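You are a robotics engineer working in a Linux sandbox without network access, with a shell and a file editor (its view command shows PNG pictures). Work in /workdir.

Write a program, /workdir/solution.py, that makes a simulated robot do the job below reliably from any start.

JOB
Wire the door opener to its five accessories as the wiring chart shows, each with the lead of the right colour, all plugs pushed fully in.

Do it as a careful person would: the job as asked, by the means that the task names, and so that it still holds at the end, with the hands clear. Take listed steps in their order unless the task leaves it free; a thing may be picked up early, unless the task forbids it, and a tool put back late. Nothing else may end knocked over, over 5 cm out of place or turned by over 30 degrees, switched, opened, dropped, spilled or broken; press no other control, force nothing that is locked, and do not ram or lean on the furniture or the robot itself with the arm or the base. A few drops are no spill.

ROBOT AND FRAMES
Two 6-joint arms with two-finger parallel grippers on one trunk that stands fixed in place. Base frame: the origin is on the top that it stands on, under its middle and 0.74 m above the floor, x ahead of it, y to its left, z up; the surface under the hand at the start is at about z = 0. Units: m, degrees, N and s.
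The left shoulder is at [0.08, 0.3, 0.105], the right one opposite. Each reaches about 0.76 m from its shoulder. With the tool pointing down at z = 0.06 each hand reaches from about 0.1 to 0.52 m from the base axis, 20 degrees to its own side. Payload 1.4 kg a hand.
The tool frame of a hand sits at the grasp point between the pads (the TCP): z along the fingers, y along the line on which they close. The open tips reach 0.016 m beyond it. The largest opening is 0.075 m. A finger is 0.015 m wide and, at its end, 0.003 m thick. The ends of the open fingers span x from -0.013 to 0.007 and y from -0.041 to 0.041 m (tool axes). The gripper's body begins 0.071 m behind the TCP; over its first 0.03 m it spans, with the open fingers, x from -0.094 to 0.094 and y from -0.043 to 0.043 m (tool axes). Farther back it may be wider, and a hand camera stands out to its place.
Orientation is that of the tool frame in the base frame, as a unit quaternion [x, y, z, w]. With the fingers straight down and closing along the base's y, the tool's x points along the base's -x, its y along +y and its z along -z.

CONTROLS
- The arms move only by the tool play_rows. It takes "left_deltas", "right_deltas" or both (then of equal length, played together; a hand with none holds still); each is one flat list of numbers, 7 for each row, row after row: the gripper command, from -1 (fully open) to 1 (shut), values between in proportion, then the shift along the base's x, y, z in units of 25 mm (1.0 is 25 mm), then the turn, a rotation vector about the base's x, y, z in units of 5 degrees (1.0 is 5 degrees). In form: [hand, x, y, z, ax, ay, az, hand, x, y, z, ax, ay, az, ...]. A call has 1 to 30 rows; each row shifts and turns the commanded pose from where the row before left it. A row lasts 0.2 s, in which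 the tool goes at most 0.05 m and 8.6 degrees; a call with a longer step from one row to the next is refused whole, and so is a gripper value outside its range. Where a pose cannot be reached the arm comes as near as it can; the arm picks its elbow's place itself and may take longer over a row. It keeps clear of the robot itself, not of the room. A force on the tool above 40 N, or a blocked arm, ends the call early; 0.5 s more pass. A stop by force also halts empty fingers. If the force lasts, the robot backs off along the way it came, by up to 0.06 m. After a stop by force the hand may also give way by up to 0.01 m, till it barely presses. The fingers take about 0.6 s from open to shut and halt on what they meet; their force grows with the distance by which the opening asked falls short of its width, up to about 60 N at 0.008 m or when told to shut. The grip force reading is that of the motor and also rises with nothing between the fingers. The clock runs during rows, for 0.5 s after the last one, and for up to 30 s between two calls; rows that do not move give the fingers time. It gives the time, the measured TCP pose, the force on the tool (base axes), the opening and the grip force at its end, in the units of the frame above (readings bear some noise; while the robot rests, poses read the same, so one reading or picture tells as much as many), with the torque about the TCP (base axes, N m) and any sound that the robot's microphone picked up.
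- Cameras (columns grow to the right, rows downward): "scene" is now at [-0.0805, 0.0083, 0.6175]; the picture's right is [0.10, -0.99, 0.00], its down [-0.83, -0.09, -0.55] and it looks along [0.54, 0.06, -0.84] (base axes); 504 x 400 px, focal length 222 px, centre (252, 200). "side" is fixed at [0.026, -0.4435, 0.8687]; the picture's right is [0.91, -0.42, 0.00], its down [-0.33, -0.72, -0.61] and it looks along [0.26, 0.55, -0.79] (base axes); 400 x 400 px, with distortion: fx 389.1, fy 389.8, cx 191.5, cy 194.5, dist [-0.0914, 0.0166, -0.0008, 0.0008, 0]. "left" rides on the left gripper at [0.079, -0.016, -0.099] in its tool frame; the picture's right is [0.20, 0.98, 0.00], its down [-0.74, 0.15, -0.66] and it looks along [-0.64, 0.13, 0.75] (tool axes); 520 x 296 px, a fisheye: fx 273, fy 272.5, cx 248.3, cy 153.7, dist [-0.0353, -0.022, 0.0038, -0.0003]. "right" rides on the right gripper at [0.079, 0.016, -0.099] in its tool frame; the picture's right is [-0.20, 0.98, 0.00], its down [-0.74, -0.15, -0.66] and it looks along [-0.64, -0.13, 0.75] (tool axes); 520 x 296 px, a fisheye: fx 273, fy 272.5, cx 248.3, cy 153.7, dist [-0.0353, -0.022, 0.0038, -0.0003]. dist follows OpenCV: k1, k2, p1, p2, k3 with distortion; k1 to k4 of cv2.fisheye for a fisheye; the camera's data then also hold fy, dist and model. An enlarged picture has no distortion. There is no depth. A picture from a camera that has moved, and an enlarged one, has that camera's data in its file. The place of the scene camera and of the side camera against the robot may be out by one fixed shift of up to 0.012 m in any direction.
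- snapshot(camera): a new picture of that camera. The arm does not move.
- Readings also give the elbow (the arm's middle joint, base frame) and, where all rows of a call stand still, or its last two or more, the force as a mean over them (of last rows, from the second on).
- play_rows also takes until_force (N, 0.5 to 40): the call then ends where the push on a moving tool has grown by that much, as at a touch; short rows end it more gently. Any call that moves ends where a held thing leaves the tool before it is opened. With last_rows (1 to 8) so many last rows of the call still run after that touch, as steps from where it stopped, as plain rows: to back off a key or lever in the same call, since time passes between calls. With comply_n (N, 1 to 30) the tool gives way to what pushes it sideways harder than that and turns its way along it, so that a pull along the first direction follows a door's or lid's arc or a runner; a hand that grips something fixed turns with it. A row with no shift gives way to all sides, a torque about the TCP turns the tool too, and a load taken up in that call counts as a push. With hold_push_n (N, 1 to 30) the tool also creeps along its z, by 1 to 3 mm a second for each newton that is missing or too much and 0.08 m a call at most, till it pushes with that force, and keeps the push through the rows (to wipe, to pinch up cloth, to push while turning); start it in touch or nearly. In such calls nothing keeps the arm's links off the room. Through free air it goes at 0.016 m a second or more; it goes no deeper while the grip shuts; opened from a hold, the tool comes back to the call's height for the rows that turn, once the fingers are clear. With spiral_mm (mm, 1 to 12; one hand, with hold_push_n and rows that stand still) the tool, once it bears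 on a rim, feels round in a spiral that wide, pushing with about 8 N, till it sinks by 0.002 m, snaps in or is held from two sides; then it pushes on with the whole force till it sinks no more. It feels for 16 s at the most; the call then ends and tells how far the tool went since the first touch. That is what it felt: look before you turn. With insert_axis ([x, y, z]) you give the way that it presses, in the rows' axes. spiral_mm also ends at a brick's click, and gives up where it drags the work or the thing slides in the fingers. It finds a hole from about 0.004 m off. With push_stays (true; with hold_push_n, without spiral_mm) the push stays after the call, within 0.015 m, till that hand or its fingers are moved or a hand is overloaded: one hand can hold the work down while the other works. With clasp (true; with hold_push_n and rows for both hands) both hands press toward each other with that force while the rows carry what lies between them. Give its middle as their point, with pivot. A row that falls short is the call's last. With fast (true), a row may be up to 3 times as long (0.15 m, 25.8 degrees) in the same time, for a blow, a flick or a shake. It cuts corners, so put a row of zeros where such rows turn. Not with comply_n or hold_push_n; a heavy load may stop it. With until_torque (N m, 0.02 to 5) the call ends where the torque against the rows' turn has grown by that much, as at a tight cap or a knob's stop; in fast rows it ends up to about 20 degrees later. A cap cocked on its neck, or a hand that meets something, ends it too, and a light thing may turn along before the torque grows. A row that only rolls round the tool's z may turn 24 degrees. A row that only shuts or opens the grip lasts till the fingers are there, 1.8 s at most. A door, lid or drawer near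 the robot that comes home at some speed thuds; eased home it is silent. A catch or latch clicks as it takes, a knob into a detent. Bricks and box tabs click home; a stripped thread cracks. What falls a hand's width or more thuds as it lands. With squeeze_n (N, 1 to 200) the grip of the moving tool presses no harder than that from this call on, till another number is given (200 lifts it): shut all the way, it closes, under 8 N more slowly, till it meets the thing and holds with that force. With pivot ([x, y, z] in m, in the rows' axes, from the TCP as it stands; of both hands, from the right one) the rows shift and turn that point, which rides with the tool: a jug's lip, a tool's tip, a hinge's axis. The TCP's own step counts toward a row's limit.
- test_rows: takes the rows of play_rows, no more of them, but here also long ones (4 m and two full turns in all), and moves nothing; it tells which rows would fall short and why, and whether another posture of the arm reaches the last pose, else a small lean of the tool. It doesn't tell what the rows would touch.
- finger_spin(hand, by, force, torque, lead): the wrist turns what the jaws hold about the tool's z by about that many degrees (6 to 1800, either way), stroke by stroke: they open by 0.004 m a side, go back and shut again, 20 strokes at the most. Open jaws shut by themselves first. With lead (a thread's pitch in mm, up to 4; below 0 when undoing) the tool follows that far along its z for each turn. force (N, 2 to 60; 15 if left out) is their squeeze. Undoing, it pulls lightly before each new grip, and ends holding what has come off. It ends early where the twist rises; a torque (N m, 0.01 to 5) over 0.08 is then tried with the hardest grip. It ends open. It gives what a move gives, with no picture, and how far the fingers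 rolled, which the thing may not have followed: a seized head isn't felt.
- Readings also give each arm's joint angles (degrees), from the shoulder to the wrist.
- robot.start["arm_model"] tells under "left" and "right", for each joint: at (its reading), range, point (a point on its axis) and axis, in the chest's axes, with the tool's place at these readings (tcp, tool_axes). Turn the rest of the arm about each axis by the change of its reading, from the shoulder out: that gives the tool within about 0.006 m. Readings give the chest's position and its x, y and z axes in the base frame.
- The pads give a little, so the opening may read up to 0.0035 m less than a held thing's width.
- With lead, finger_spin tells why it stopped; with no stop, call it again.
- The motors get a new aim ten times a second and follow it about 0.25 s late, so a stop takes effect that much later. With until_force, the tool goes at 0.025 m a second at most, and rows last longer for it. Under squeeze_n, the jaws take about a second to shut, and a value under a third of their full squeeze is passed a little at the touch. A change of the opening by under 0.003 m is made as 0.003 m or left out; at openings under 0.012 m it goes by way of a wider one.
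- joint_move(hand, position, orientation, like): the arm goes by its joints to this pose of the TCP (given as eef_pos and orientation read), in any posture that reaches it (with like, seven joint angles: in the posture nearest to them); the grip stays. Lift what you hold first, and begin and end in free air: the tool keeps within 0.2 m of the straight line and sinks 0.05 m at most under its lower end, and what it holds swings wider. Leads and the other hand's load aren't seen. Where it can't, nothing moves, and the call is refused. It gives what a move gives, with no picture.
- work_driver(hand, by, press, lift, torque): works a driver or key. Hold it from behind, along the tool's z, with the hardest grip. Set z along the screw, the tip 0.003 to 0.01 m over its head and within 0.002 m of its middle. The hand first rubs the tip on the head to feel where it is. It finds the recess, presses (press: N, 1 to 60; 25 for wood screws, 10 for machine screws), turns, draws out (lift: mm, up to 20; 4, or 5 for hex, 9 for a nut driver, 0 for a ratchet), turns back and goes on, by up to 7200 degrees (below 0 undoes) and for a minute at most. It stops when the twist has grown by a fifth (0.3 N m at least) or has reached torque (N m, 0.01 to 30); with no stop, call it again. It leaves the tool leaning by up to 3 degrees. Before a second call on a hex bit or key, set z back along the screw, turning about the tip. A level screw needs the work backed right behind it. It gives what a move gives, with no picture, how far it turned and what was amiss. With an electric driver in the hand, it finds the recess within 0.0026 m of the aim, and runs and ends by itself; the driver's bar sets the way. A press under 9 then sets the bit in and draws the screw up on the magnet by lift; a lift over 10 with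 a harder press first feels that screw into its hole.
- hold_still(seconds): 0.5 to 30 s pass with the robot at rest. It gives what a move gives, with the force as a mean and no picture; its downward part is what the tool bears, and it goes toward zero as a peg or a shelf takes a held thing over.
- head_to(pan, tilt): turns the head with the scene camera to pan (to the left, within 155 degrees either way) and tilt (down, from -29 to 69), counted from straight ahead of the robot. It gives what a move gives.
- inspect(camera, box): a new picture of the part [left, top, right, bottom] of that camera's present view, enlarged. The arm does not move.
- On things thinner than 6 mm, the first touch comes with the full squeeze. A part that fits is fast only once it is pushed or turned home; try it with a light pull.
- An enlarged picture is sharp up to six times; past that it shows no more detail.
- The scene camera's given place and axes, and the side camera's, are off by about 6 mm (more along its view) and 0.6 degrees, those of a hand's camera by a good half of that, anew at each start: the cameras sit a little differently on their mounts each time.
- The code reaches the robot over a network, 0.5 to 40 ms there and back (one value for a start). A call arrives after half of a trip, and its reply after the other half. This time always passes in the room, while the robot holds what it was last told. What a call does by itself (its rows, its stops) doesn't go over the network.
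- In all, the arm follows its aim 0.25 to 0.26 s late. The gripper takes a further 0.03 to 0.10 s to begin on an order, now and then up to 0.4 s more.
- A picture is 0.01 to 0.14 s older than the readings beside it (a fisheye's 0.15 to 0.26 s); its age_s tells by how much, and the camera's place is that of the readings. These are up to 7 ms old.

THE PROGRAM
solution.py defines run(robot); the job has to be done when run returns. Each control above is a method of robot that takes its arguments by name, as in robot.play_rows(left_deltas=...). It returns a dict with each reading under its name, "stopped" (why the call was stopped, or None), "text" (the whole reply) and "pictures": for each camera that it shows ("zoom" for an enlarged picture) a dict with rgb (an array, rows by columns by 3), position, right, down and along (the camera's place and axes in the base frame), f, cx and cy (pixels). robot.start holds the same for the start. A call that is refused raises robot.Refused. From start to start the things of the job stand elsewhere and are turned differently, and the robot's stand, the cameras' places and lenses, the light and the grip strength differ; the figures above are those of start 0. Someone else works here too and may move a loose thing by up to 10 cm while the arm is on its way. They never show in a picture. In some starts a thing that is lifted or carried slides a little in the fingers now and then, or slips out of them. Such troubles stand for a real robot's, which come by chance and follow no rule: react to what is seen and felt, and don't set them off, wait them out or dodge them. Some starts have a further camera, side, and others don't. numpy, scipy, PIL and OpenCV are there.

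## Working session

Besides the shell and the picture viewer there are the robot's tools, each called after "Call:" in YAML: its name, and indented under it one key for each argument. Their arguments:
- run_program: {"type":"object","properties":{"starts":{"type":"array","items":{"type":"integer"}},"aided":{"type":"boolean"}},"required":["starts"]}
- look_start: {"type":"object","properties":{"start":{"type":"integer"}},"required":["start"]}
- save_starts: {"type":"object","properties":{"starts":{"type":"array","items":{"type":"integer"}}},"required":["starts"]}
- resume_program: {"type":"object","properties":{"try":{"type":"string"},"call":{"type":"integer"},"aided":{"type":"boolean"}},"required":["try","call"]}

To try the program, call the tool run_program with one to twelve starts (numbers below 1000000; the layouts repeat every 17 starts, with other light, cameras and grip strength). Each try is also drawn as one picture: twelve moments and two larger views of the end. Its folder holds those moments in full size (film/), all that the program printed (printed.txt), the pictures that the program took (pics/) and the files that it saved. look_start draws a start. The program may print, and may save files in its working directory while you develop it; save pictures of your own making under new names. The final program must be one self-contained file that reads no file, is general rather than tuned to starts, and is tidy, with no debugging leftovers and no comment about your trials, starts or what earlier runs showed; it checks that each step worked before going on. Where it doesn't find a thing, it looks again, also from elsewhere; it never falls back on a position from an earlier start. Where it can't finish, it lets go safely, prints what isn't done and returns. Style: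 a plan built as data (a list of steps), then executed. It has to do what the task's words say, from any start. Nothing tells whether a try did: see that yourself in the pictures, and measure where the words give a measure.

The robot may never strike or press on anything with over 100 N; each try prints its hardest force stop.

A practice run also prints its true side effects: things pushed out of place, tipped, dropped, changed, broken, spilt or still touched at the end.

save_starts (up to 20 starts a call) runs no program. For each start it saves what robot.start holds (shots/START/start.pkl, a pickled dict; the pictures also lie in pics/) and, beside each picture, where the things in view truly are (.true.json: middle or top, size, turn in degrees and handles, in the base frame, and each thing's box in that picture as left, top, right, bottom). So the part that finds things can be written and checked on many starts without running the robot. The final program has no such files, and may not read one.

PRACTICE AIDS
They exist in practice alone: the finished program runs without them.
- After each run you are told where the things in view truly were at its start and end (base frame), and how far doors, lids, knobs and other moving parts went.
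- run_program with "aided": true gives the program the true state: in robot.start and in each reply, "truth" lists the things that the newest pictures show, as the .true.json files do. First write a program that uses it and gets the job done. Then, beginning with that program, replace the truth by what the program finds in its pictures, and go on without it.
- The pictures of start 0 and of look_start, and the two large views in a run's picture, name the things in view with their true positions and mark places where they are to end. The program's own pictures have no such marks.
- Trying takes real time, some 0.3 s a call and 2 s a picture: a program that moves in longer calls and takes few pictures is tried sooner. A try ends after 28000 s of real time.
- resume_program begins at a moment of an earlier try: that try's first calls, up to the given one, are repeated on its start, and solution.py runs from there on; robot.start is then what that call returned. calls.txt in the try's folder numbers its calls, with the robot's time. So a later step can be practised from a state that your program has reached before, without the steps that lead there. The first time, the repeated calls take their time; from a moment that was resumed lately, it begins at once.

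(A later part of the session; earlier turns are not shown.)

```bash
cd /workdir && cat src/c_vision.py
```

```text
# ---------------------------------------------------------------- plugs in pictures

HUES = {"red": 2.0, "orange": 22.0, "yellow": 46.0, "purple": 266.0}
HALF_LENGTH, HALF_WIDTH, ROUNDING = 0.0143, 0.0075, 0.0011     # the plug's body
PIN, BOOT = 0.010, 0.0115                                      # lengths before and behind it
BOOT_RADII = (0.0044, 0.0028)
TIP = HALF_LENGTH + PIN
CORNERS = np.array([[x, y, z] for x in (-1, 1) for y in (-1, 1) for z in (-1, 1)]) * (
    np.array([HALF_LENGTH, HALF_WIDTH, HALF_WIDTH]) - ROUNDING)


def ramp(x, low, high):
    return np.clip((x - low) / (high - low), 0, 1)


def hsv(image, tint):
    """Hue, saturation and value of a picture, with the light's tint taken out."""
    return cv2.split(cv2.cvtColor(np.float32(image / tint), cv2.COLOR_RGB2HSV))


def hue_likeness(planes, colour):
    """How much pixels, given as hue, saturation and value, look like a coloured lead."""
    hue, saturation, _ = planes
    off = np.abs((hue - HUES[colour] + 180) % 360 - 180)
    if colour == "purple":
        return np.float32(ramp(off, 28, 18) * ramp(saturation, 0.2, 0.38))
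    return np.float32(ramp(off, 12, 8) * ramp(saturation, 0.42, 0.62))


def colour_map(view, colour, tint, scale):
    """How much each pixel looks like a lead of this colour; scale is in pixels a metre."""
    planes = hsv(cv2.GaussianBlur(view.image, (0, 0), 0.7), tint)
    if colour != "white":
        return hue_likeness(planes, colour)
    _, saturation, value = planes
    shrink = max(1.0, scale / 400)
    small = cv2.resize(value, None, fx=1 / shrink, fy=1 / shrink, interpolation=cv2.INTER_AREA)
    width = int(0.035 * scale / shrink) | 1
    ground = cv2.medianBlur(np.uint8(np.clip(small, 0, 255)), 2 * width + 1)
    ground = cv2.resize(np.float32(ground), value.shape[::-1]) + 1
    return np.float32(ramp(value / ground, 1.06, 1.24) * ramp(saturation, 0.3, 0.2))


def plug_outline(view, centre, axes, count):
    """Points on the plug's outline as this camera sees it, in the plug's frame, with outward normals."""
    eye = axes.T @ (view.position - centre)
    hull = cv2.convexHull(np.float32(view.project(centre + CORNERS @ axes.T)), returnPoints=False).ravel()
    points, normals = [], []
    for a, b in zip(CORNERS[hull], CORNERS[np.roll(hull, -1)]):
        normal = unit(np.cross(a - eye, b - eye))
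        normal *= np.sign(normal @ a)
        steps = int(count * np.linalg.norm(b - a) / 0.012) + 1
        for t in (np.arange(steps) + 0.5) / steps:
            points.append(a + (b - a) * t + normal * ROUNDING)
            normals.append(normal)
    return np.array(points), np.array(normals)


def edge_offsets(view, points, normals, reach, rate):
    """Search across a predicted edge. rate(inner, outer) scores the colours either side of a place.

    Gives the pixels, the image normals, the offsets along them and the edges' strengths."""
    uv = view.project(points)
    across = unit(view.project(points + normals * 1e-4) - uv)
    along = across[:, ::-1] * [1, -1]
    steps = np.arange(-reach - 4, reach + 4.1, 0.5)
    lines = uv[:, None] + across[:, None] * steps[:, None]
    profile = sum(sample(view.image, lines + along[:, None] * k) for k in (-1.5, 0, 1.5)) / 3
    slope = np.linalg.norm(profile[:, 11:-5] - profile[:, 5:-11], axis=-1)
    steps = steps[8:-8]
    score = slope * rate(profile[:, :-16], profile[:, 16:], lines[:, :-16], lines[:, 16:])
    best = np.argmax(score * np.exp(-0.5 * (steps / (reach + 1)) ** 2), axis=1)
    rows = np.arange(len(uv))
    near = np.exp(-0.5 * ((steps - steps[best][:, None]) / 2.0) ** 2)
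    weight = near * np.maximum(slope - 0.5 * slope[rows, best][:, None], 1e-6)
    offsets = (weight * steps).sum(1) / weight.sum(1)
    return uv, across, offsets, score[rows, best] * view.inside(uv, 4)


def robust_step(view, points, motions, across, offsets, weight, width, prior, drift):
    """The mix of these motions that best brings an outline onto its edges, and what is left over."""
    jacobian = ((view.project(points + motions * 1e-5) - view.project(points)) / 1e-5 * across).sum(-1).T
    residual, sigma = offsets, max(width / 5, 0.7)
    for slack in (3, 3, 1, 1, 1, 1):
        w = weight / (1 + (residual / (sigma * slack)) ** 2) ** 2 / sigma ** 2
        step = np.linalg.solve(jacobian.T @ (jacobian * w[:, None]) + prior, jacobian.T @ (offsets * w) - prior @ drift)
        residual = offsets - jacobian @ step
    return step, residual


def fit_plug(view, centre, axes, rate, spread, reach, hidden=None):
    """Refine a plug's pose on its outline. spread: prior shifts and turns along its own axes.

    Gives the centre, the axes and the share of the outline that was matched."""
    scale, prior, drift = view.pixels_per_m(centre), np.diag(np.array(spread) ** -2.0), np.zeros(6)
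    for width in np.geomspace(max(reach * scale, 4), 4, 7):
        local, normals = plug_outline(view, centre, axes, 7)
        points = centre + local @ axes.T
        uv, across, offsets, strength = edge_offsets(view, points, normals @ axes.T, round(width), rate)
        seen = np.ones(len(uv), bool) if hidden is None else ~hidden(points)
        weight = ramp(strength, 4, 16) * seen
        motions = np.concatenate([np.broadcast_to(axes.T[:, None], (3,) + points.shape),
                                  np.cross(axes.T[:, None], points - centre)])
        step, residual = robust_step(view, points, motions, across, offsets, weight, width, prior, drift)
        centre, axes, drift = centre + axes @ step[:3], axes @ rot(step[3:]), drift + step
    matched = (np.abs(residual) < max(1.5, 0.0003 * scale)) & (weight > 0.3)
    view.marks = getattr(view, "marks", []) + [(uv + across * offsets[:, None], matched, seen)]  #DBG
    return centre, axes, matched.sum() / max(seen.sum(), 1)


def close_up_likeness(view, colour, tint):
    """A colour map for the hand's own shadow, where a white plug is no brighter than the table."""
    planes = hsv(cv2.GaussianBlur(view.image, (0, 0), 0.7), tint)
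    if colour == "white":
        return np.float32(ramp(planes[1], 0.45, 0.3) * ramp(planes[2], 40, 60))
    return hue_likeness(planes, colour)


def plug_rate(colour, likeness):
    """Scores an edge by whether the plug's colour ends at it."""
    def rate(_inner, _outer, inner_at, outer_at):
        return sample(likeness, inner_at) * (1.0 if colour == "white" else 1.02 - sample(likeness, outer_at))
    return rate


def plug_parts(view, centre, axes):
    """Image polygons of the plug's body, boot and pin."""
    turn = np.linspace(0, 2 * np.pi, 8, endpoint=False)
    circle = np.c_[np.zeros(8), np.cos(turn), np.sin(turn)]
    forward = np.array([1.0, 0, 0])
    parts = [CORNERS * 1.08,
             np.r_[circle * BOOT_RADII[0] - forward * HALF_LENGTH,
                   circle * BOOT_RADII[1] - forward * (HALF_LENGTH + BOOT)],
             np.r_[circle * 0.0027 + forward * HALF_LENGTH, circle * 0.0027 + forward * (TIP + 0.003)]]
    return [cv2.convexHull(np.float32(view.project(centre + part @ axes.T)))[:, 0] for part in parts]


def plug_score(view, likeness, centre, axes, shifts):
    """Best match of a plug of this pose with a colour map over small pixel shifts: (score, shift)."""
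    scale = view.pixels_per_m(centre)
    shrink = max(1.0, scale / 1100)
    half = int(0.036 * scale / shrink)
    origin = view.project(centre)
    masks = []
    for polygon in plug_parts(view, centre, axes):
        mask = np.zeros((2 * half + 1,) * 2, np.uint8)
        cv2.fillConvexPoly(mask, np.int32(((polygon - origin) / shrink + half) * 16), 1, shift=4)
        masks.append(mask > 0)
    body, boot, pin = masks[0], masks[1] & ~masks[0], masks[2] & ~masks[0]
    grow = cv2.getStructuringElement(cv2.MORPH_ELLIPSE, (int(0.007 * scale / shrink) | 1,) * 2)
    rim = (cv2.dilate(np.uint8(body | boot), grow) > 0) & ~(body | boot)
    template = np.float32((body + 1.5 * boot - 1.0 * pin) / (body.sum() + 1.5 * boot.sum()) - 0.7 * rim / rim.sum())
    slack = int(shifts * scale / shrink) + 1
    grid = np.stack(np.meshgrid(*[np.arange(-half - slack, half + slack + 1)] * 2), -1)
    at = origin + grid * shrink
    scores = cv2.matchTemplate(sample(likeness, at) * view.inside(at), template, cv2.TM_CCORR)
    _, best, _, place = cv2.minMaxLoc(scores)
    return best, (np.array(place) - slack) * shrink


def find_plugs(view, likeness, scale, accept):
    """Plugs lying on the table: (score, centre, axes), best first. accept(point) limits the search."""
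    level = UP * HALF_WIDTH
    depth = cv2.distanceTransform(np.uint8(likeness > 0.45), cv2.DIST_L2, 5)
    depth = cv2.GaussianBlur(depth, (0, 0), 0.0015 * scale)
    found = []
    for _ in range(10):
        _, thickness, _, place = cv2.minMaxLoc(depth)
        if thickness < 0.003 * scale:
            break
        cv2.circle(depth, place, int(0.014 * scale), 0, -1)
        if view.rays(place)[2] > -0.15:
            continue
        point = view.hit(np.array(place), level)
        if not accept(point) or any(np.linalg.norm(point - f[1]) < 0.014 for f in found):
            continue
        tried = [(plug_score(view, likeness, point, rot(UP * yaw), 0.009), yaw)
                 for yaw in deg(np.arange(-180, 180, 12))]
        (score, shift), yaw = max(tried, key=lambda t: t[0][0])
        point = view.hit(view.project(point) + shift, level)
        if score > 0.45:
            found.append((score, point, rot(UP * yaw)))
    found.sort(key=lambda f: -f[0])
    return [f for i, f in enumerate(found) if all(np.linalg.norm(f[1] - g[1]) > 0.014 for g in found[:i])]


def search_plug(view, centre, axes, likeness, reach):
    """The plug-shaped outline of the right colour that lies near this pose: (score, centre, axes)."""
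    blurred = cv2.GaussianBlur(np.log(view.image + 20), (0, 0), 0.0006 * view.pixels_per_m(centre))
    slopes = np.dstack(np.gradient(blurred, axis=(1, 0))) * 0.001 * view.pixels_per_m(centre)
    inside = np.array([[x, y, HALF_WIDTH] for x in (-0.01, 0, 0.01) for y in (-0.004, 0.004)])
    steps = np.arange(-reach, reach + 1e-6, 0.0015)
    places = centre + np.array(list(itertools.product(steps, steps, (-0.005, 0, 0.005))))
    best = (0.0, centre, axes)
    for turn in deg(np.arange(-24, 25, 6)):
        turned = rot(UP * turn) @ axes
        local, normals = (part @ turned.T for part in plug_outline(view, centre, turned, 2))
        across = unit(view.project(centre + local + normals * 1e-4) - view.project(centre + local))
        slope = sample(slopes, view.project(places[:, None] + local))
        normal = np.linalg.norm(slope[..., :3] * across[:, :1] + slope[..., 3:] * across[:, 1:], axis=-1)
        edges = ramp(normal, 0.01, 0.09) * (normal / (np.linalg.norm(slope, axis=-1) + 1e-6)) ** 4
        scores = edges.mean(1) * ramp(sample(likeness, view.project(places[:, None] + inside @ turned.T)).mean(1), 0, 0.7)
        if scores.max() > best[0]:
            best = (scores.max(), places[scores.argmax()], turned)
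    return best


def behind_plug(view, centre, axes, points):
    """Which of these points the plug hides from the camera."""
    mask = np.zeros(view.image.shape[:2], np.uint8)
    for polygon in plug_parts(view, centre, axes)[:2]:
        cv2.fillConvexPoly(mask, np.int32(polygon), 1)
    width = int(0.002 * view.pixels_per_m(centre)) | 1
    return sample(cv2.dilate(mask, np.ones((width, width))), view.project(points)) > 0


# ---------------------------------------------------------------- sockets and fingers in pictures

RING_RADIUS, HOLE_RADIUS = 0.00807, 0.0033


def find_rings(view, origin, axes, across, up, hidden=None, pixel=0.0007):
    """Socket rings on the plane through origin (axes: into it, leftward, up): (score, point), best first."""
    flat, points = flatten(view, origin, axes, across, up, pixel)
    flat, uv = flat.mean(2), view.project(points)
    shown = np.float32(view.inside(uv) if hidden is None else view.inside(uv) & ~hidden(points))
    best = np.zeros_like(flat)
    for scale in (0.86, 1.0, 1.16):
        half = int(RING_RADIUS * scale / pixel)
        radius = np.hypot(*np.mgrid[-half:half + 1, -half:half + 1]) * pixel / scale
        disc = np.float32(radius < 0.007) / (radius < 0.007).sum()
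        pattern = np.float32(ramp(radius, 0.0028, 0.0044))
        share = cv2.filter2D(shown, -1, disc)
        f, ff, p, pp, fp = (cv2.filter2D(shown * image, -1, disc * kernel) / (share + 1e-6) for image, kernel in
                            ((flat, 1), (flat ** 2, 1), (1, pattern), (1, pattern ** 2), (flat, pattern)))
        match = (fp - f * p) / ((np.sqrt(np.abs(ff - f * f)) + 2) * (np.sqrt(np.abs(pp - p * p)) + 0.002))
        best = np.maximum(best, match * (share > 0.45))
    peaks = (best > 0.78) & (best == cv2.dilate(best, np.ones((15, 15))))
    return sorted(zip(best[peaks], points[peaks]), key=lambda f: -f[0])


def fit_ring(view, centre, axes, spread, reach, hidden=None):
    """Refine a socket on its ring's rim. spread: prior shift across and along the line of sight, and tilt.

    Gives the centre, the axes and the share of the rim that was matched."""
    turn = np.linspace(0, 2 * np.pi, 72, endpoint=False)
    circle = np.c_[np.zeros(72), np.cos(turn), np.sin(turn)]
    sight = unit(centre - view.position)
    prior = np.eye(5) / spread[2] ** 2
    prior[:3, :3] = (np.eye(3) - np.outer(sight, sight)) / spread[0] ** 2 + np.outer(sight, sight) / spread[1] ** 2
    scale, drift = view.pixels_per_m(centre), np.zeros(5)

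    def rate(inner, outer, *_):
        return ramp(inner.min(-1) / (outer.min(-1) + 1), 1.0, 1.15)

    for width in np.geomspace(max(reach * scale, 4), 4, 5):
        normals = circle @ axes.T
        points = centre + normals * RING_RADIUS
        uv, across, offsets, strength = edge_offsets(view, points, normals, round(width), rate)
        seen = np.ones(len(uv), bool) if hidden is None else ~hidden(points)
        weight = ramp(strength, 3, 12) * seen
        motions = np.concatenate([np.broadcast_to(np.eye(3)[:, None], (3,) + points.shape),
                                  np.cross(axes.T[1:, None], points - centre)])
        step, residual = robust_step(view, points, motions, across, offsets, weight, width, prior, drift)
        centre, axes, drift = centre + step[:3], axes @ rot([0, *step[3:]]), drift + step
    matched = (np.abs(residual) < max(1.5, 0.0003 * scale)) & (weight > 0.1)
    view.marks = getattr(view, "marks", []) + [(uv + across * offsets[:, None], matched, seen)]  #DBG
    return centre, axes, matched.mean()


def find_fingertips(view, expected, direction):
    """The point midway between the two fingertips, which stand dark against the table, or None."""
    value = cv2.GaussianBlur(view.image.max(2), (0, 0), 1.0)
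    dark = value < (np.percentile(value, 10) + np.percentile(value, 60)) / 2
    _, labels = cv2.connectedComponents(cv2.morphologyEx(np.uint8(dark), cv2.MORPH_OPEN, np.ones((3, 3))))
    pixels, rays = np.argwhere(labels)[:, ::-1], []
    for tip in expected:
        root = pixels[np.argmin(np.linalg.norm(pixels - view.project(tip - 0.03 * direction), axis=1))]
        finger = np.argwhere(labels == labels[root[1], root[0]])[:, ::-1]
        along = finger @ unit(view.project(tip) - view.project(tip - 0.01 * direction))
        rays.append(view.rays(finger[along > along.max() - 0.0006 * view.pixels_per_m(tip)].mean(0)))
    ends = np.linalg.lstsq(np.c_[-rays[0], rays[1]], expected[1] - expected[0], rcond=None)[0][:, None] * rays
    middle = view.position + ends.mean(0)
    skew = np.linalg.norm(ends[1] - ends[0] - expected[1] + expected[0])
    return middle if skew < 0.0012 and np.linalg.norm(middle - expected.mean(0)) < 0.016 else None
```

```bash
cd /workdir && cat src/f_job.py
```

```text
# ---------------------------------------------------------------- the job

LEAN = deg(30)                                  # keeps the hand's body off the devices
PINCH = np.array([-0.0095, 0.0, -0.0052])       # where the fingertips go, in the plug's frame
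OPENING, RELEASE = 0.032, 0.025
HOVER, BEHIND = np.array([-0.02, 0.0, 0.05]), np.array([-0.018, 0.0, 0.008])
CARRY_HEIGHT = 0.075
PUSHES = (14, 20, 24, 28, 31, 34, 37, 40, 44)
NUDGES = [(0, 0), (0, 0), (0, -1.5), (0, 1.5), (1.5, 0), (-1.5, 0)]     # mm, leftward and up
ATTEMPTS = 4

Grasp = collections.namedtuple("Grasp", "lean flipped setback")
PLUGGING = Grasp(LEAN, False, 0.0)
SHIFTING = [PLUGGING] + [Grasp(deg(lean), flipped, setback) for setback in (0.0, 0.012)
                         for lean, flipped in ((15, False), (3, False), (15, True), (3, True), (30, True), (30, False))]


def hand_hull():
    """Points on the outside of the open hand and its camera, in the tool frame."""
    points = []
    for z in np.arange(0.016, -0.072, -0.008):
        front, rear = max(0.6 * z - 0.018, (z - 0.0135) / 0.42), 0.016 - 0.55 * z
        thickness = max(0.0062 - 0.2 * z, min(0.002 - 0.7 * z, 0.028))
        for x, y in ((front, 0.0), (rear, 0.0), (0.0, thickness)):
            points += [[x, side * (OPENING / 2 + y), z] for side in (-1, 1)]
    points += itertools.product(np.linspace(-0.094, 0.094, 5), (-0.043, 0, 0.043), (-0.071, -0.101))
    points += itertools.product((0.1,), (-0.035, 0, 0.035), (-0.09, -0.125))
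    return np.array(points)


HULL = hand_hull()


def tool_pose(centre, axes, grasp):
    """Where the tool stands when it holds a plug that lies at this pose."""
    level = rot(UP * (yaw_of(axes[:, 0]) + np.pi * grasp.flipped))
    rise = np.arcsin(axes[2, 0]) * (-1 if grasp.flipped else 1)
    tool = level @ leaning(min(grasp.lean + rise, deg(36)))
    tips = centre + axes[:, 0] * (0.0 if grasp.flipped else PINCH[0]) - axes[:, 0] * grasp.setback + UP * PINCH[2]
    return tips - tool @ FINGERTIP, tool


class Held:
    """A plug between the fingers: its centre and axes in the tool frame."""

    def __init__(self, arm, colour, centre, axes):
        self.arm, self.colour = arm, colour
        self.centre = arm.axes.T @ (centre - arm.position) * [1, 0, 1]
        forward = unit(arm.axes.T @ axes[:, 0] * [1, 0, 1])
        sideways = np.array([0.0, np.sign(arm.axes[:, 1] @ axes[:, 1]), 0.0])
        self.axes = np.c_[forward, sideways, np.cross(forward, sideways)]
        self.taken = self.centre, self.axes

    @property
    def tip(self):
        return self.centre + self.axes[:, 0] * TIP

    def pose(self):
        return self.arm.position + self.arm.axes @ self.centre, self.arm.axes @ self.axes

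    def tool_for(self, centre, axes):
        """The tool pose that brings the plug to this pose."""
        tool = axes @ self.axes.T
        return centre - tool @ self.centre, tool

    def check(self, view):
        """Measure where the plug sits in the fingers now."""
        arm = self.arm
        if arm.gap < 0.0125:
            raise Trouble(f"the {self.colour} plug slipped out of the fingers")
        rate = plug_rate(self.colour, close_up_likeness(view, self.colour, arm.tint))
        start = arm.position + arm.axes @ self.taken[0], arm.axes @ self.taken[1]
        centre, axes, match = fit_plug(view, *start, rate, [0.0006, 0.0006, 0.0006, 0.01, 0.012, 0.01], 0.0015,
                                       arm.behind_fingers)
        if match < 0.6:
            slid = fit_plug(view, *start, rate, [0.004, 0.0006, 0.004, 0.01, 0.15, 0.01], 0.005, arm.behind_fingers)
            note("   slid?", match, slid[2])  #DBG
            if slid[2] > match + 0.1:
                centre, axes, match = slid
                self.taken = arm.axes.T @ (centre - arm.position), arm.axes.T @ axes
        self.centre, self.axes = arm.axes.T @ (centre - arm.position), arm.axes.T @ axes
        note("   held", self.centre * 1000, np.degrees(rotvec(leaning(LEAN) @ self.axes)), match)  #DBG

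    def hides(self, view):
        return lambda points: self.arm.behind_fingers(points) | behind_plug(view, *self.pose(), points)


class Job:
    def __init__(self, robot):
        self.arms = [Arm(robot, side) for side in ("left", "right")]
        self.bench = Bench(robot)
        self.sighted = {arm: {} for arm in self.arms}   # socket: (centre, axes) as that arm reckons them
        self.seated = {}                                # socket: colour
        self.last_seen = {}                             # colour: where its loose plugs lay
        self.held = None

    # ------------------------------------------------ getting about

    def offset(self, arm, point):
        """What to add to a place seen by the head to get it as this arm reckons."""
        sockets, sighted = self.bench.sockets, self.sighted[arm]
        if not sighted:
            return np.zeros(3)
        name = min(sighted, key=lambda n: np.linalg.norm(sockets[n] - point))
        return sighted[name][0] - sockets[name]

    def room(self, arm, q):
        """The hand's distance from the devices, the seated plugs and the robot's own feet."""
        position, axes, _ = arm.forward(q)
        hull = position + HULL @ axes.T
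        feet = [(other.points[0], 0.05) for other in self.arms] + [(np.zeros(3), 0.04)]
        room = min(np.linalg.norm(hull[:, :2] - foot[:2], axis=1).min() - radius for foot, radius in feet)
        bench = self.bench
        boxes = [([0, bench.span[0], 0], [0.13, bench.span[1], 0.105])]
        for name, socket in bench.sockets.items():
            along = bench.local(socket)[1]
            if name in self.seated:
                boxes.append(([-0.032, along - 0.008, 0.037], [0, along + 0.008, 0.053]))
            if name.startswith("BEAM"):
                boxes.append(([-0.014, along - 0.013, 0.06], [0, along + 0.013, 0.088]))
        low, high = np.array(boxes).transpose(1, 0, 2)[:, :, None]
        local = bench.local(hull - self.offset(arm, position))
        return min(room, np.linalg.norm(np.maximum(np.maximum(low - local, local - high), 0), axis=-1).min())

    def travel(self, arm, goal):
        """Bring an empty hand to this posture, high enough to clear everything."""
        if goal is None:
            raise Trouble(f"out of the {arm.side} arm's reach")
        for other in self.arms:
            if other is not arm and goal is not PARKED:
                self.park(other)
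        spare = min(0.015, self.room(arm, arm.q), self.room(arm, goal)) - 0.002
        for height in (0.095, 0.13, 0.16, 0.2):
            ends = [arm.shifted(q, UP * max(height - arm.forward(q)[0][2], 0)) for q in (arm.q, goal)]
            path = arm.between(ends + [goal], 0.035)
            if all(self.room(arm, q) >= spare and arm.forward(q)[0][2] > 0.05 for q in path[1:-1]):
                break
        arm.move(path)

    def park(self, arm):
        if np.abs(arm.q - PARKED).max() > deg(8):
            self.travel(arm, PARKED)

    # ------------------------------------------------ getting ready

    def ready_arm(self, arm):
        """Find the hand camera's true place from the fingertips, then swing out of the head's view."""
        arm.fingers(0.04, 0)
        arm.move(arm.between([RAISED], 0.035), 0)
        for turn in (-28, -42, -16, -55):
            arm.move(arm.between([deg([turn, 0, 100, 78, 90, 0])], 0.035))
            middle = arm.position + arm.axes @ FINGERTIP
            view = arm.look(middle, 0.035)
            expected = middle + np.outer([-1, 1], arm.axes[:, 1]) * (arm.gap / 2 + 0.0015)
            found = find_fingertips(view, expected, arm.axes[:, 2])
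            keep(view, "tips")  #DBG
            if found is not None:
                break
        arm.move(arm.between([PARKED], 0.035), 0)
        if found is None:
            raise Trouble(f"could not make out the {arm.side} fingertips")
        tool = view.axes @ arm.camera_axes.T
        arm.camera_at = arm.camera_at + tool.T @ (middle - found)
        note("mount", arm.side, tool.T @ (middle - found) * 1000)  #DBG
        tint = np.median(view.image[:view.size[1] // 3].reshape(-1, 3), 0)
        arm.tint = tint / tint.mean()

    def survey(self):
        self.bench.search(self.bench.read_chart, "a readable wiring chart")
        self.bench.search(self.bench.find_sockets, "all the sockets")
        note(self.bench.chart, *[x for n, p in self.bench.sockets.items() for x in (n, p * 1000)])  #DBG

    def sight(self, arm, name):
        """Measure a socket with the empty hand, from nearly the posture in which it will be served."""
        if name in self.sighted[arm]:
            return
        sockets = self.bench.sockets
        if name not in ACCESSORIES and not self.sighted[arm]:
            # Ports look alike: take bearings on a lone socket first.
            self.sight(arm, min(ACCESSORIES, key=lambda n: np.linalg.norm(sockets[n] - (sockets[name] + arm.points[0]) / 2)))
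        guess, axes = sockets[name] + self.offset(arm, sockets[name]), self.bench.axes
        reach = 0.045 if name in ACCESSORIES else 0.026
        arm.fingers(0.05, 0)
        for stand in ([-0.075, 0, 0.025], [-0.09, 0.015, 0.04], [-0.09, -0.015, 0.02]):
            self.travel(arm, arm.solve(guess + axes @ stand, axes @ leaning(LEAN)))
            view = arm.look(guess, reach + 0.003)
            rings = find_rings(view, guess, axes, (-reach, reach), (-0.035, 0.035), arm.behind_fingers)
            fits = [fit_ring(view, point, axes, (0.005, 0.02, 0.08), 0.002) for _, point in rings[:3]]
            keep(view, "sight " + name)  #DBG
            note("sight", name, *[x for f in fits for x in ((f[0] - guess) * 1000, np.degrees(rotvec(f[1])), f[2])])  #DBG
            fits = [f for f in fits if f[2] > 0.8 and abs((f[0] - guess) @ axes[:, 1]) < reach - 0.008]
            if fits:
                self.sighted[arm][name] = max(fits, key=lambda f: f[2])[:2]
                return
        raise Trouble(f"could not make out the socket of {name}")

    # ------------------------------------------------ taking and laying down plugs

    def can_take(self, arm, centre, axes, grasp):
        """Whether the hand gets to a plug that lies at this pose (as the head sees it)."""
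        position, tool = tool_pose(centre + self.offset(arm, centre), axes, grasp)
        q = arm.solve(position, tool)
        if q is None:
            return False
        level = rot(UP * yaw_of(-tool[:, 0]))
        return all(self.room(arm, arm.shifted(q, level @ way)) > 0.003 for way in (np.zeros(3), BEHIND, HOVER))

    def can_serve(self, arm, name):
        socket = self.bench.sockets[name]
        return (np.linalg.norm(socket - arm.points[0]) < 0.56
                and arm.solve(*tool_pose(socket - self.bench.axes[:, 0] * TIP, self.bench.axes, PLUGGING)) is not None)

    def take(self, arm, colour, centre, axes, grasp):
        """Home in on a plug with the hand camera, come at it from behind, grip it and lift it."""
        def posture(way):
            position, tool = tool_pose(centre, axes, grasp)
            q = arm.solve(position, tool)
            return None if q is None else arm.shifted(q, rot(UP * yaw_of(-tool[:, 0])) @ way)

        def find(reach):
            view = arm.look(centre, reach + 0.022)
            likeness = close_up_likeness(view, colour, arm.tint)
            score, *pose = search_plug(view, centre, rot(UP * yaw_of(axes[:, 0])), likeness, reach)
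            *pose, match = fit_plug(view, *pose, plug_rate(colour, likeness), [0.005] * 3 + [0.1, 0.07, 0.1], 0.002,
                                    arm.behind_fingers)
            keep(view, "find " + colour, guess=(centre, axes), tint=arm.tint)  #DBG
            note("find", score, (pose[0] - centre) * 1000, pose[0] * 1000, np.degrees(rotvec(pose[1])), match)  #DBG
            if score < 0.3 or match < 0.45:
                raise Trouble(f"the {colour} plug is not where it was seen")
            return pose

        def track():
            view = arm.look(centre, 0.028)
            rate = plug_rate(colour, close_up_likeness(view, colour, arm.tint))
            *pose, match = fit_plug(view, centre, axes, rate, [0.003] * 3 + [0.04] * 3, 0.003, arm.behind_fingers)
            keep(view, "track " + colour, guess=(centre, axes), tint=arm.tint)  #DBG
            note("track", (pose[0] - centre) * 1000, np.degrees(rotvec(pose[1])), match)  #DBG
            return pose if match > 0.55 else find(0.012)

        centre = centre + self.offset(arm, centre)
        arm.fingers(OPENING, 0)
        self.travel(arm, posture(HOVER))
        centre, axes = find(0.027)
        behind = posture(BEHIND)
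        if behind is None:
            raise Trouble(f"the {colour} plug lies out of reach")
        arm.move(arm.between([arm.shifted(behind, UP * 0.025), behind], 0.012))
        centre, axes = track()
        for attempt in range(3):
            error = tool_pose(centre, axes, grasp)[0] - arm.position
            if attempt and abs(error[2]) < 0.002 and np.linalg.norm(error) < 0.003:
                break
            arm.shift(error, tries=1)
            centre, axes = track()
        arm.fingers(0.0, 5)
        self.held = Held(arm, colour, centre, axes)
        note("grip", arm.gap * 1000, self.held.centre * 1000, np.degrees(rotvec(leaning(LEAN) @ self.held.axes)))  #DBG
        if not (0.004 if grasp.setback else 0.0128) < arm.gap < 0.0158:
            raise Trouble(f"the grip on the {colour} plug is not clean")

    def carry(self, arm, centre, axes, height):
        """Carry the held plug, in front of the devices, to just above and then to this pose."""
        held, bench = self.held, self.bench
        start, start_axes = held.pose()
        offset = self.offset(arm, start)
        away = bench.axes[:, 0] * max(bench.local(start - offset)[0] + 0.065, 0.008)
        above = [point * [1, 1, 0] + UP * (height + offset[2]) for point in (start - away, centre)]
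        poses = [(start - away + UP * 0.02, start_axes), (above[0], start_axes), (above[1], axes), (centre, axes)]
        return arm.line([held.tool_for(*pose) for pose in poses], step=0.02)

    def lay_down(self, centre, axes):
        """Lay the held plug on the table at this pose (as the head sees it) and let go."""
        arm = self.held.arm
        lowest = HALF_WIDTH + self.offset(arm, centre)[2]
        place = (centre + self.offset(arm, centre)) * [1, 1, 0] + UP * lowest
        arm.move(self.carry(arm, place, axes, 0.05))
        self.let_go(arm)

    def let_go(self, arm):
        arm.fingers(RELEASE)
        self.held = None
        arm.shift(UP * 0.032 - self.bench.axes[:, 0] * 0.025, tries=1)

    def shift_plug(self, colour, centre, axes, name):
        """Move a plug that lies awkwardly to a free place from which it can be taken for plugging."""
        bench = self.bench
        socket = bench.sockets[name]
        along = np.linspace(socket[1], centre[1], 5)
        places = [np.array([socket[0] - back, y + aside, HALF_WIDTH])
                  for y in along for back in (0.1, 0.08, 0.12) for aside in (0, 0.03, -0.03)]
        others = [p for c, seen in self.last_seen.items() for p in seen if np.linalg.norm(p - centre) > 0.02]
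        places.sort(key=lambda p: np.linalg.norm(p - centre) + sum(max(0.06 - np.linalg.norm(p - o), 0) for o in others) * 8)
        for grasp in SHIFTING:
            for arm in sorted(self.arms, key=lambda a: np.linalg.norm(a.points[0] - centre)):
                if not self.can_take(arm, centre, axes, grasp):
                    continue
                for place in places:
                    if self.can_take(arm, place, bench.axes, grasp) and self.server(place, bench.axes, name):
                        note("shift plug", arm.side, grasp, place * 1000)  #DBG
                        self.take(arm, colour, centre, axes, grasp)
                        self.lay_down(place, bench.axes)
                        self.park(arm)
                        return
        raise Trouble(f"neither hand gets to the {colour} plug")

    def server(self, centre, axes, name):
        """The arm best placed to bring a plug from this pose straight to a socket, or None."""
        able = [arm for arm in self.arms if self.can_serve(arm, name) and self.can_take(arm, centre, axes, PLUGGING)]
        socket = self.bench.sockets[name]
        return min(able, default=None, key=lambda arm: np.linalg.norm(socket - arm.points[0]) * 2
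                   + np.linalg.norm(centre - arm.points[0]))

    # ------------------------------------------------ plugging in

    def insert(self, name):
        """Steer the held plug's pin into a socket by sight and push it home."""
        held, arm = self.held, self.held.arm
        socket, axes = self.sighted[arm][name]
        inward = axes[:, 0]
        peek = np.array([-0.026, -0.005 * arm.outward, -0.004])      # from here the ring shows between the fingers

        def go(place, tries=1):
            arm.shift(socket + axes @ place - arm.position - arm.axes @ held.tip, held.tip, tries=tries)

        def look(search, depth_spread):
            view = arm.look((socket + held.pose()[0]) / 2, 0.028)
            held.check(view)
            hidden = held.hides(view)
            rings = find_rings(view, socket, axes, (-0.02, 0.02), (-0.02, 0.02), hidden) if search else []
            guess = rings[0][1] if rings else socket
            centre, _, match = fit_ring(view, guess, axes, (0.003, depth_spread, 0.004), 0.0025, hidden)
            keep(view, "aim " + name, tint=arm.tint)  #DBG
            note("   ring", len(rings), (centre - socket) @ axes * 1000, match, "tip", (arm.position + arm.axes @ held.tip - centre) @ axes * 1000, truth(held.colour))  #DBG
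            return centre if match > (0.4 if search else 0.12) else None

        final = arm.solve(*held.tool_for(socket - inward * TIP, axes))
        if final is None:
            raise Trouble(f"cannot bring the plug square to {name}")
        position, tool, _ = arm.forward(arm.shifted(final, axes @ peek, held.tip))
        arm.move(self.carry(arm, position + tool @ held.centre, tool @ held.axes, CARRY_HEIGHT))
        for aside in ((0, 0, 0), (-0.008, 0, -0.006), (-0.008, 0.007, -0.003), (-0.008, -0.007, -0.003)):
            if any(aside):
                go(peek + aside)
            found = look(True, 0.003)
            if found is not None:
                break
        else:
            raise Trouble(f"lost sight of the socket of {name}")
        socket = found
        arm.snapped = False
        for nudge in NUDGES:
            aim = np.r_[0.0, nudge] * 0.001
            for stand_off in (0.013, 0.006):
                go(aim - [stand_off, 0, 0])
                found = look(False, 0.0005)
                socket = socket if found is None else found
            go(aim - [0.001, 0, 0], 2)
            go(aim + [0.005, 0, 0])
            note("   touch", (arm.position + arm.axes @ held.tip - socket) @ axes * 1000, truth(held.colour))  #DBG
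            for force in (6, PUSHES[0]):
                arm.push(inward * force, held.tip)
            arm.relax()
            touch = arm.position + arm.axes @ held.tip
            if arm.snapped or self.holds_fast(arm):
                break
            # The pin met the face beside the hole, and that tells how far away the face really is.
            sight_line = socket - arm.position - arm.axes @ arm.camera_at
            note("   MISS", (touch - socket) @ axes * 1000)  #DBG
            socket = socket + sight_line * np.clip((touch - socket) @ inward, -0.008, 0.008) / (sight_line @ inward)
        else:
            raise Trouble(f"the pin did not find the hole of {name}")
        for force in PUSHES[1:]:
            if arm.snapped:
                break
            arm.push(inward * force, held.tip)
            note("   push", force, np.array(arm.reply.get(arm.side + "_mean force", arm.force)), truth(held.colour))  #DBG
        arm.relax()
        if not arm.snapped:
            raise Trouble(f"the plug did not snap home in {name}")

    def holds_fast(self, arm):
        """A light tug with the wrist: does the plug stay where it is?"""
        before = arm.q.copy()
        arm.play([before + deg([0, 0, 0, 2.5, 0, 0])], 2)
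        note("   tug", np.degrees(arm.q - before))  #DBG
        return arm.q[3] - before[3] < deg(1.0)

    def plug_in(self, colour, name, other_end):
        """Take a loose plug of this colour and push it home in this socket."""
        bench = self.bench
        count = 1 if other_end in self.seated else 2
        side = np.sign(bench.sockets[name][1] - bench.sockets[other_end][1])
        for _ in range(3):
            for arm in self.arms:
                self.park(arm)
            plugs = []

            def attempt():
                plugs[:] = bench.loose_plugs(colour, count, np.mean(self.last_seen[colour], 0))
                return plugs

            bench.search(attempt, f"a loose {colour} plug")
            self.last_seen[colour] = [centre for centre, _ in plugs]
            centre, axes = max(plugs, key=lambda plug: side * plug[0][1])
            arm = self.server(centre, axes, name)
            if arm is not None:
                break
            self.shift_plug(colour, centre, axes, name)
        else:
            raise Trouble(f"could not lay the {colour} plug ready")
        self.sight(arm, name)
        self.take(arm, colour, centre, axes, PLUGGING)
        self.insert(name)
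        self.seated[name] = colour
        self.let_go(arm)
        self.last_seen[colour] = [p for p in self.last_seen[colour] if p is not centre] or [centre]

    def recover(self):
        """After a step has failed: lay down what is held and get the hands out of the way."""
        if self.held is not None:
            arm = self.held.arm
            arm.relax()
            centre, axes = self.held.pose()
            if arm.gap > 0.004 and centre[2] - self.offset(arm, centre)[2] > 0.02 and not self.holds_fast(arm):
                back = max(self.bench.local(centre - self.offset(arm, centre))[0] + 0.1, 0)
                self.lay_down(centre - self.offset(arm, centre) - self.bench.axes[:, 0] * back, axes)
            else:
                self.let_go(arm)
        if self.bench.sockets:
            for arm in self.arms:
                self.park(arm)

    # ------------------------------------------------ the plan

    def wiring_plan(self):
        bench, steps = self.bench, []
        for _, colour, _ in bench.chart:
            self.last_seen[colour] = [c for c, _ in bench.loose_plugs(colour, 2, np.zeros(3))] or [np.zeros(3)]
        for number, colour, accessory in bench.chart:
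            ends = sorted([f"port {number}", accessory], key=lambda n: bench.sockets[n][1])
            plugs = sorted(self.last_seen[colour], key=lambda p: p[1])
            strain = [abs(np.linalg.norm(bench.sockets[n] - p) - 0.17) for n, p in zip(ends, (plugs[-1], plugs[0]))]
            first, second = ends if strain[0] < strain[1] else ends[::-1]
            steps += [(f"plug the {colour} lead into {a}", self.plug_in, (colour, a, b))
                      for a, b in ((first, second), (second, first))]
        return steps


def execute(job, plan):
    """Carry out the steps; one that fails is tried again. Gives what was left undone."""
    undone = []
    for title, action, arguments in plan:
        for _ in range(ATTEMPTS):
            note("==", title, REC.last.get("time"))  #DBG
            try:
                action(*arguments)
                break
            except Trouble as trouble:
                reason = trouble
                note("TROUBLE", trouble); print("trouble:", title, trouble)  #DBG
                job.recover()
        else:
            undone.append(f"{title} ({reason})")
    return undone


def run(robot):
    job = Job(robot)
    preparation = [(f"get the {arm.side} arm ready", job.ready_arm, (arm,)) for arm in job.arms]
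    preparation.append(("read the chart and find the sockets", job.survey, ()))
    undone = execute(job, preparation)
    if not undone:
        undone = execute(job, job.wiring_plan())
    job.recover()
    note("shown", job.bench.plugged(job.seated))  #DBG
    for step in undone:
        print("Not done:", step)
```

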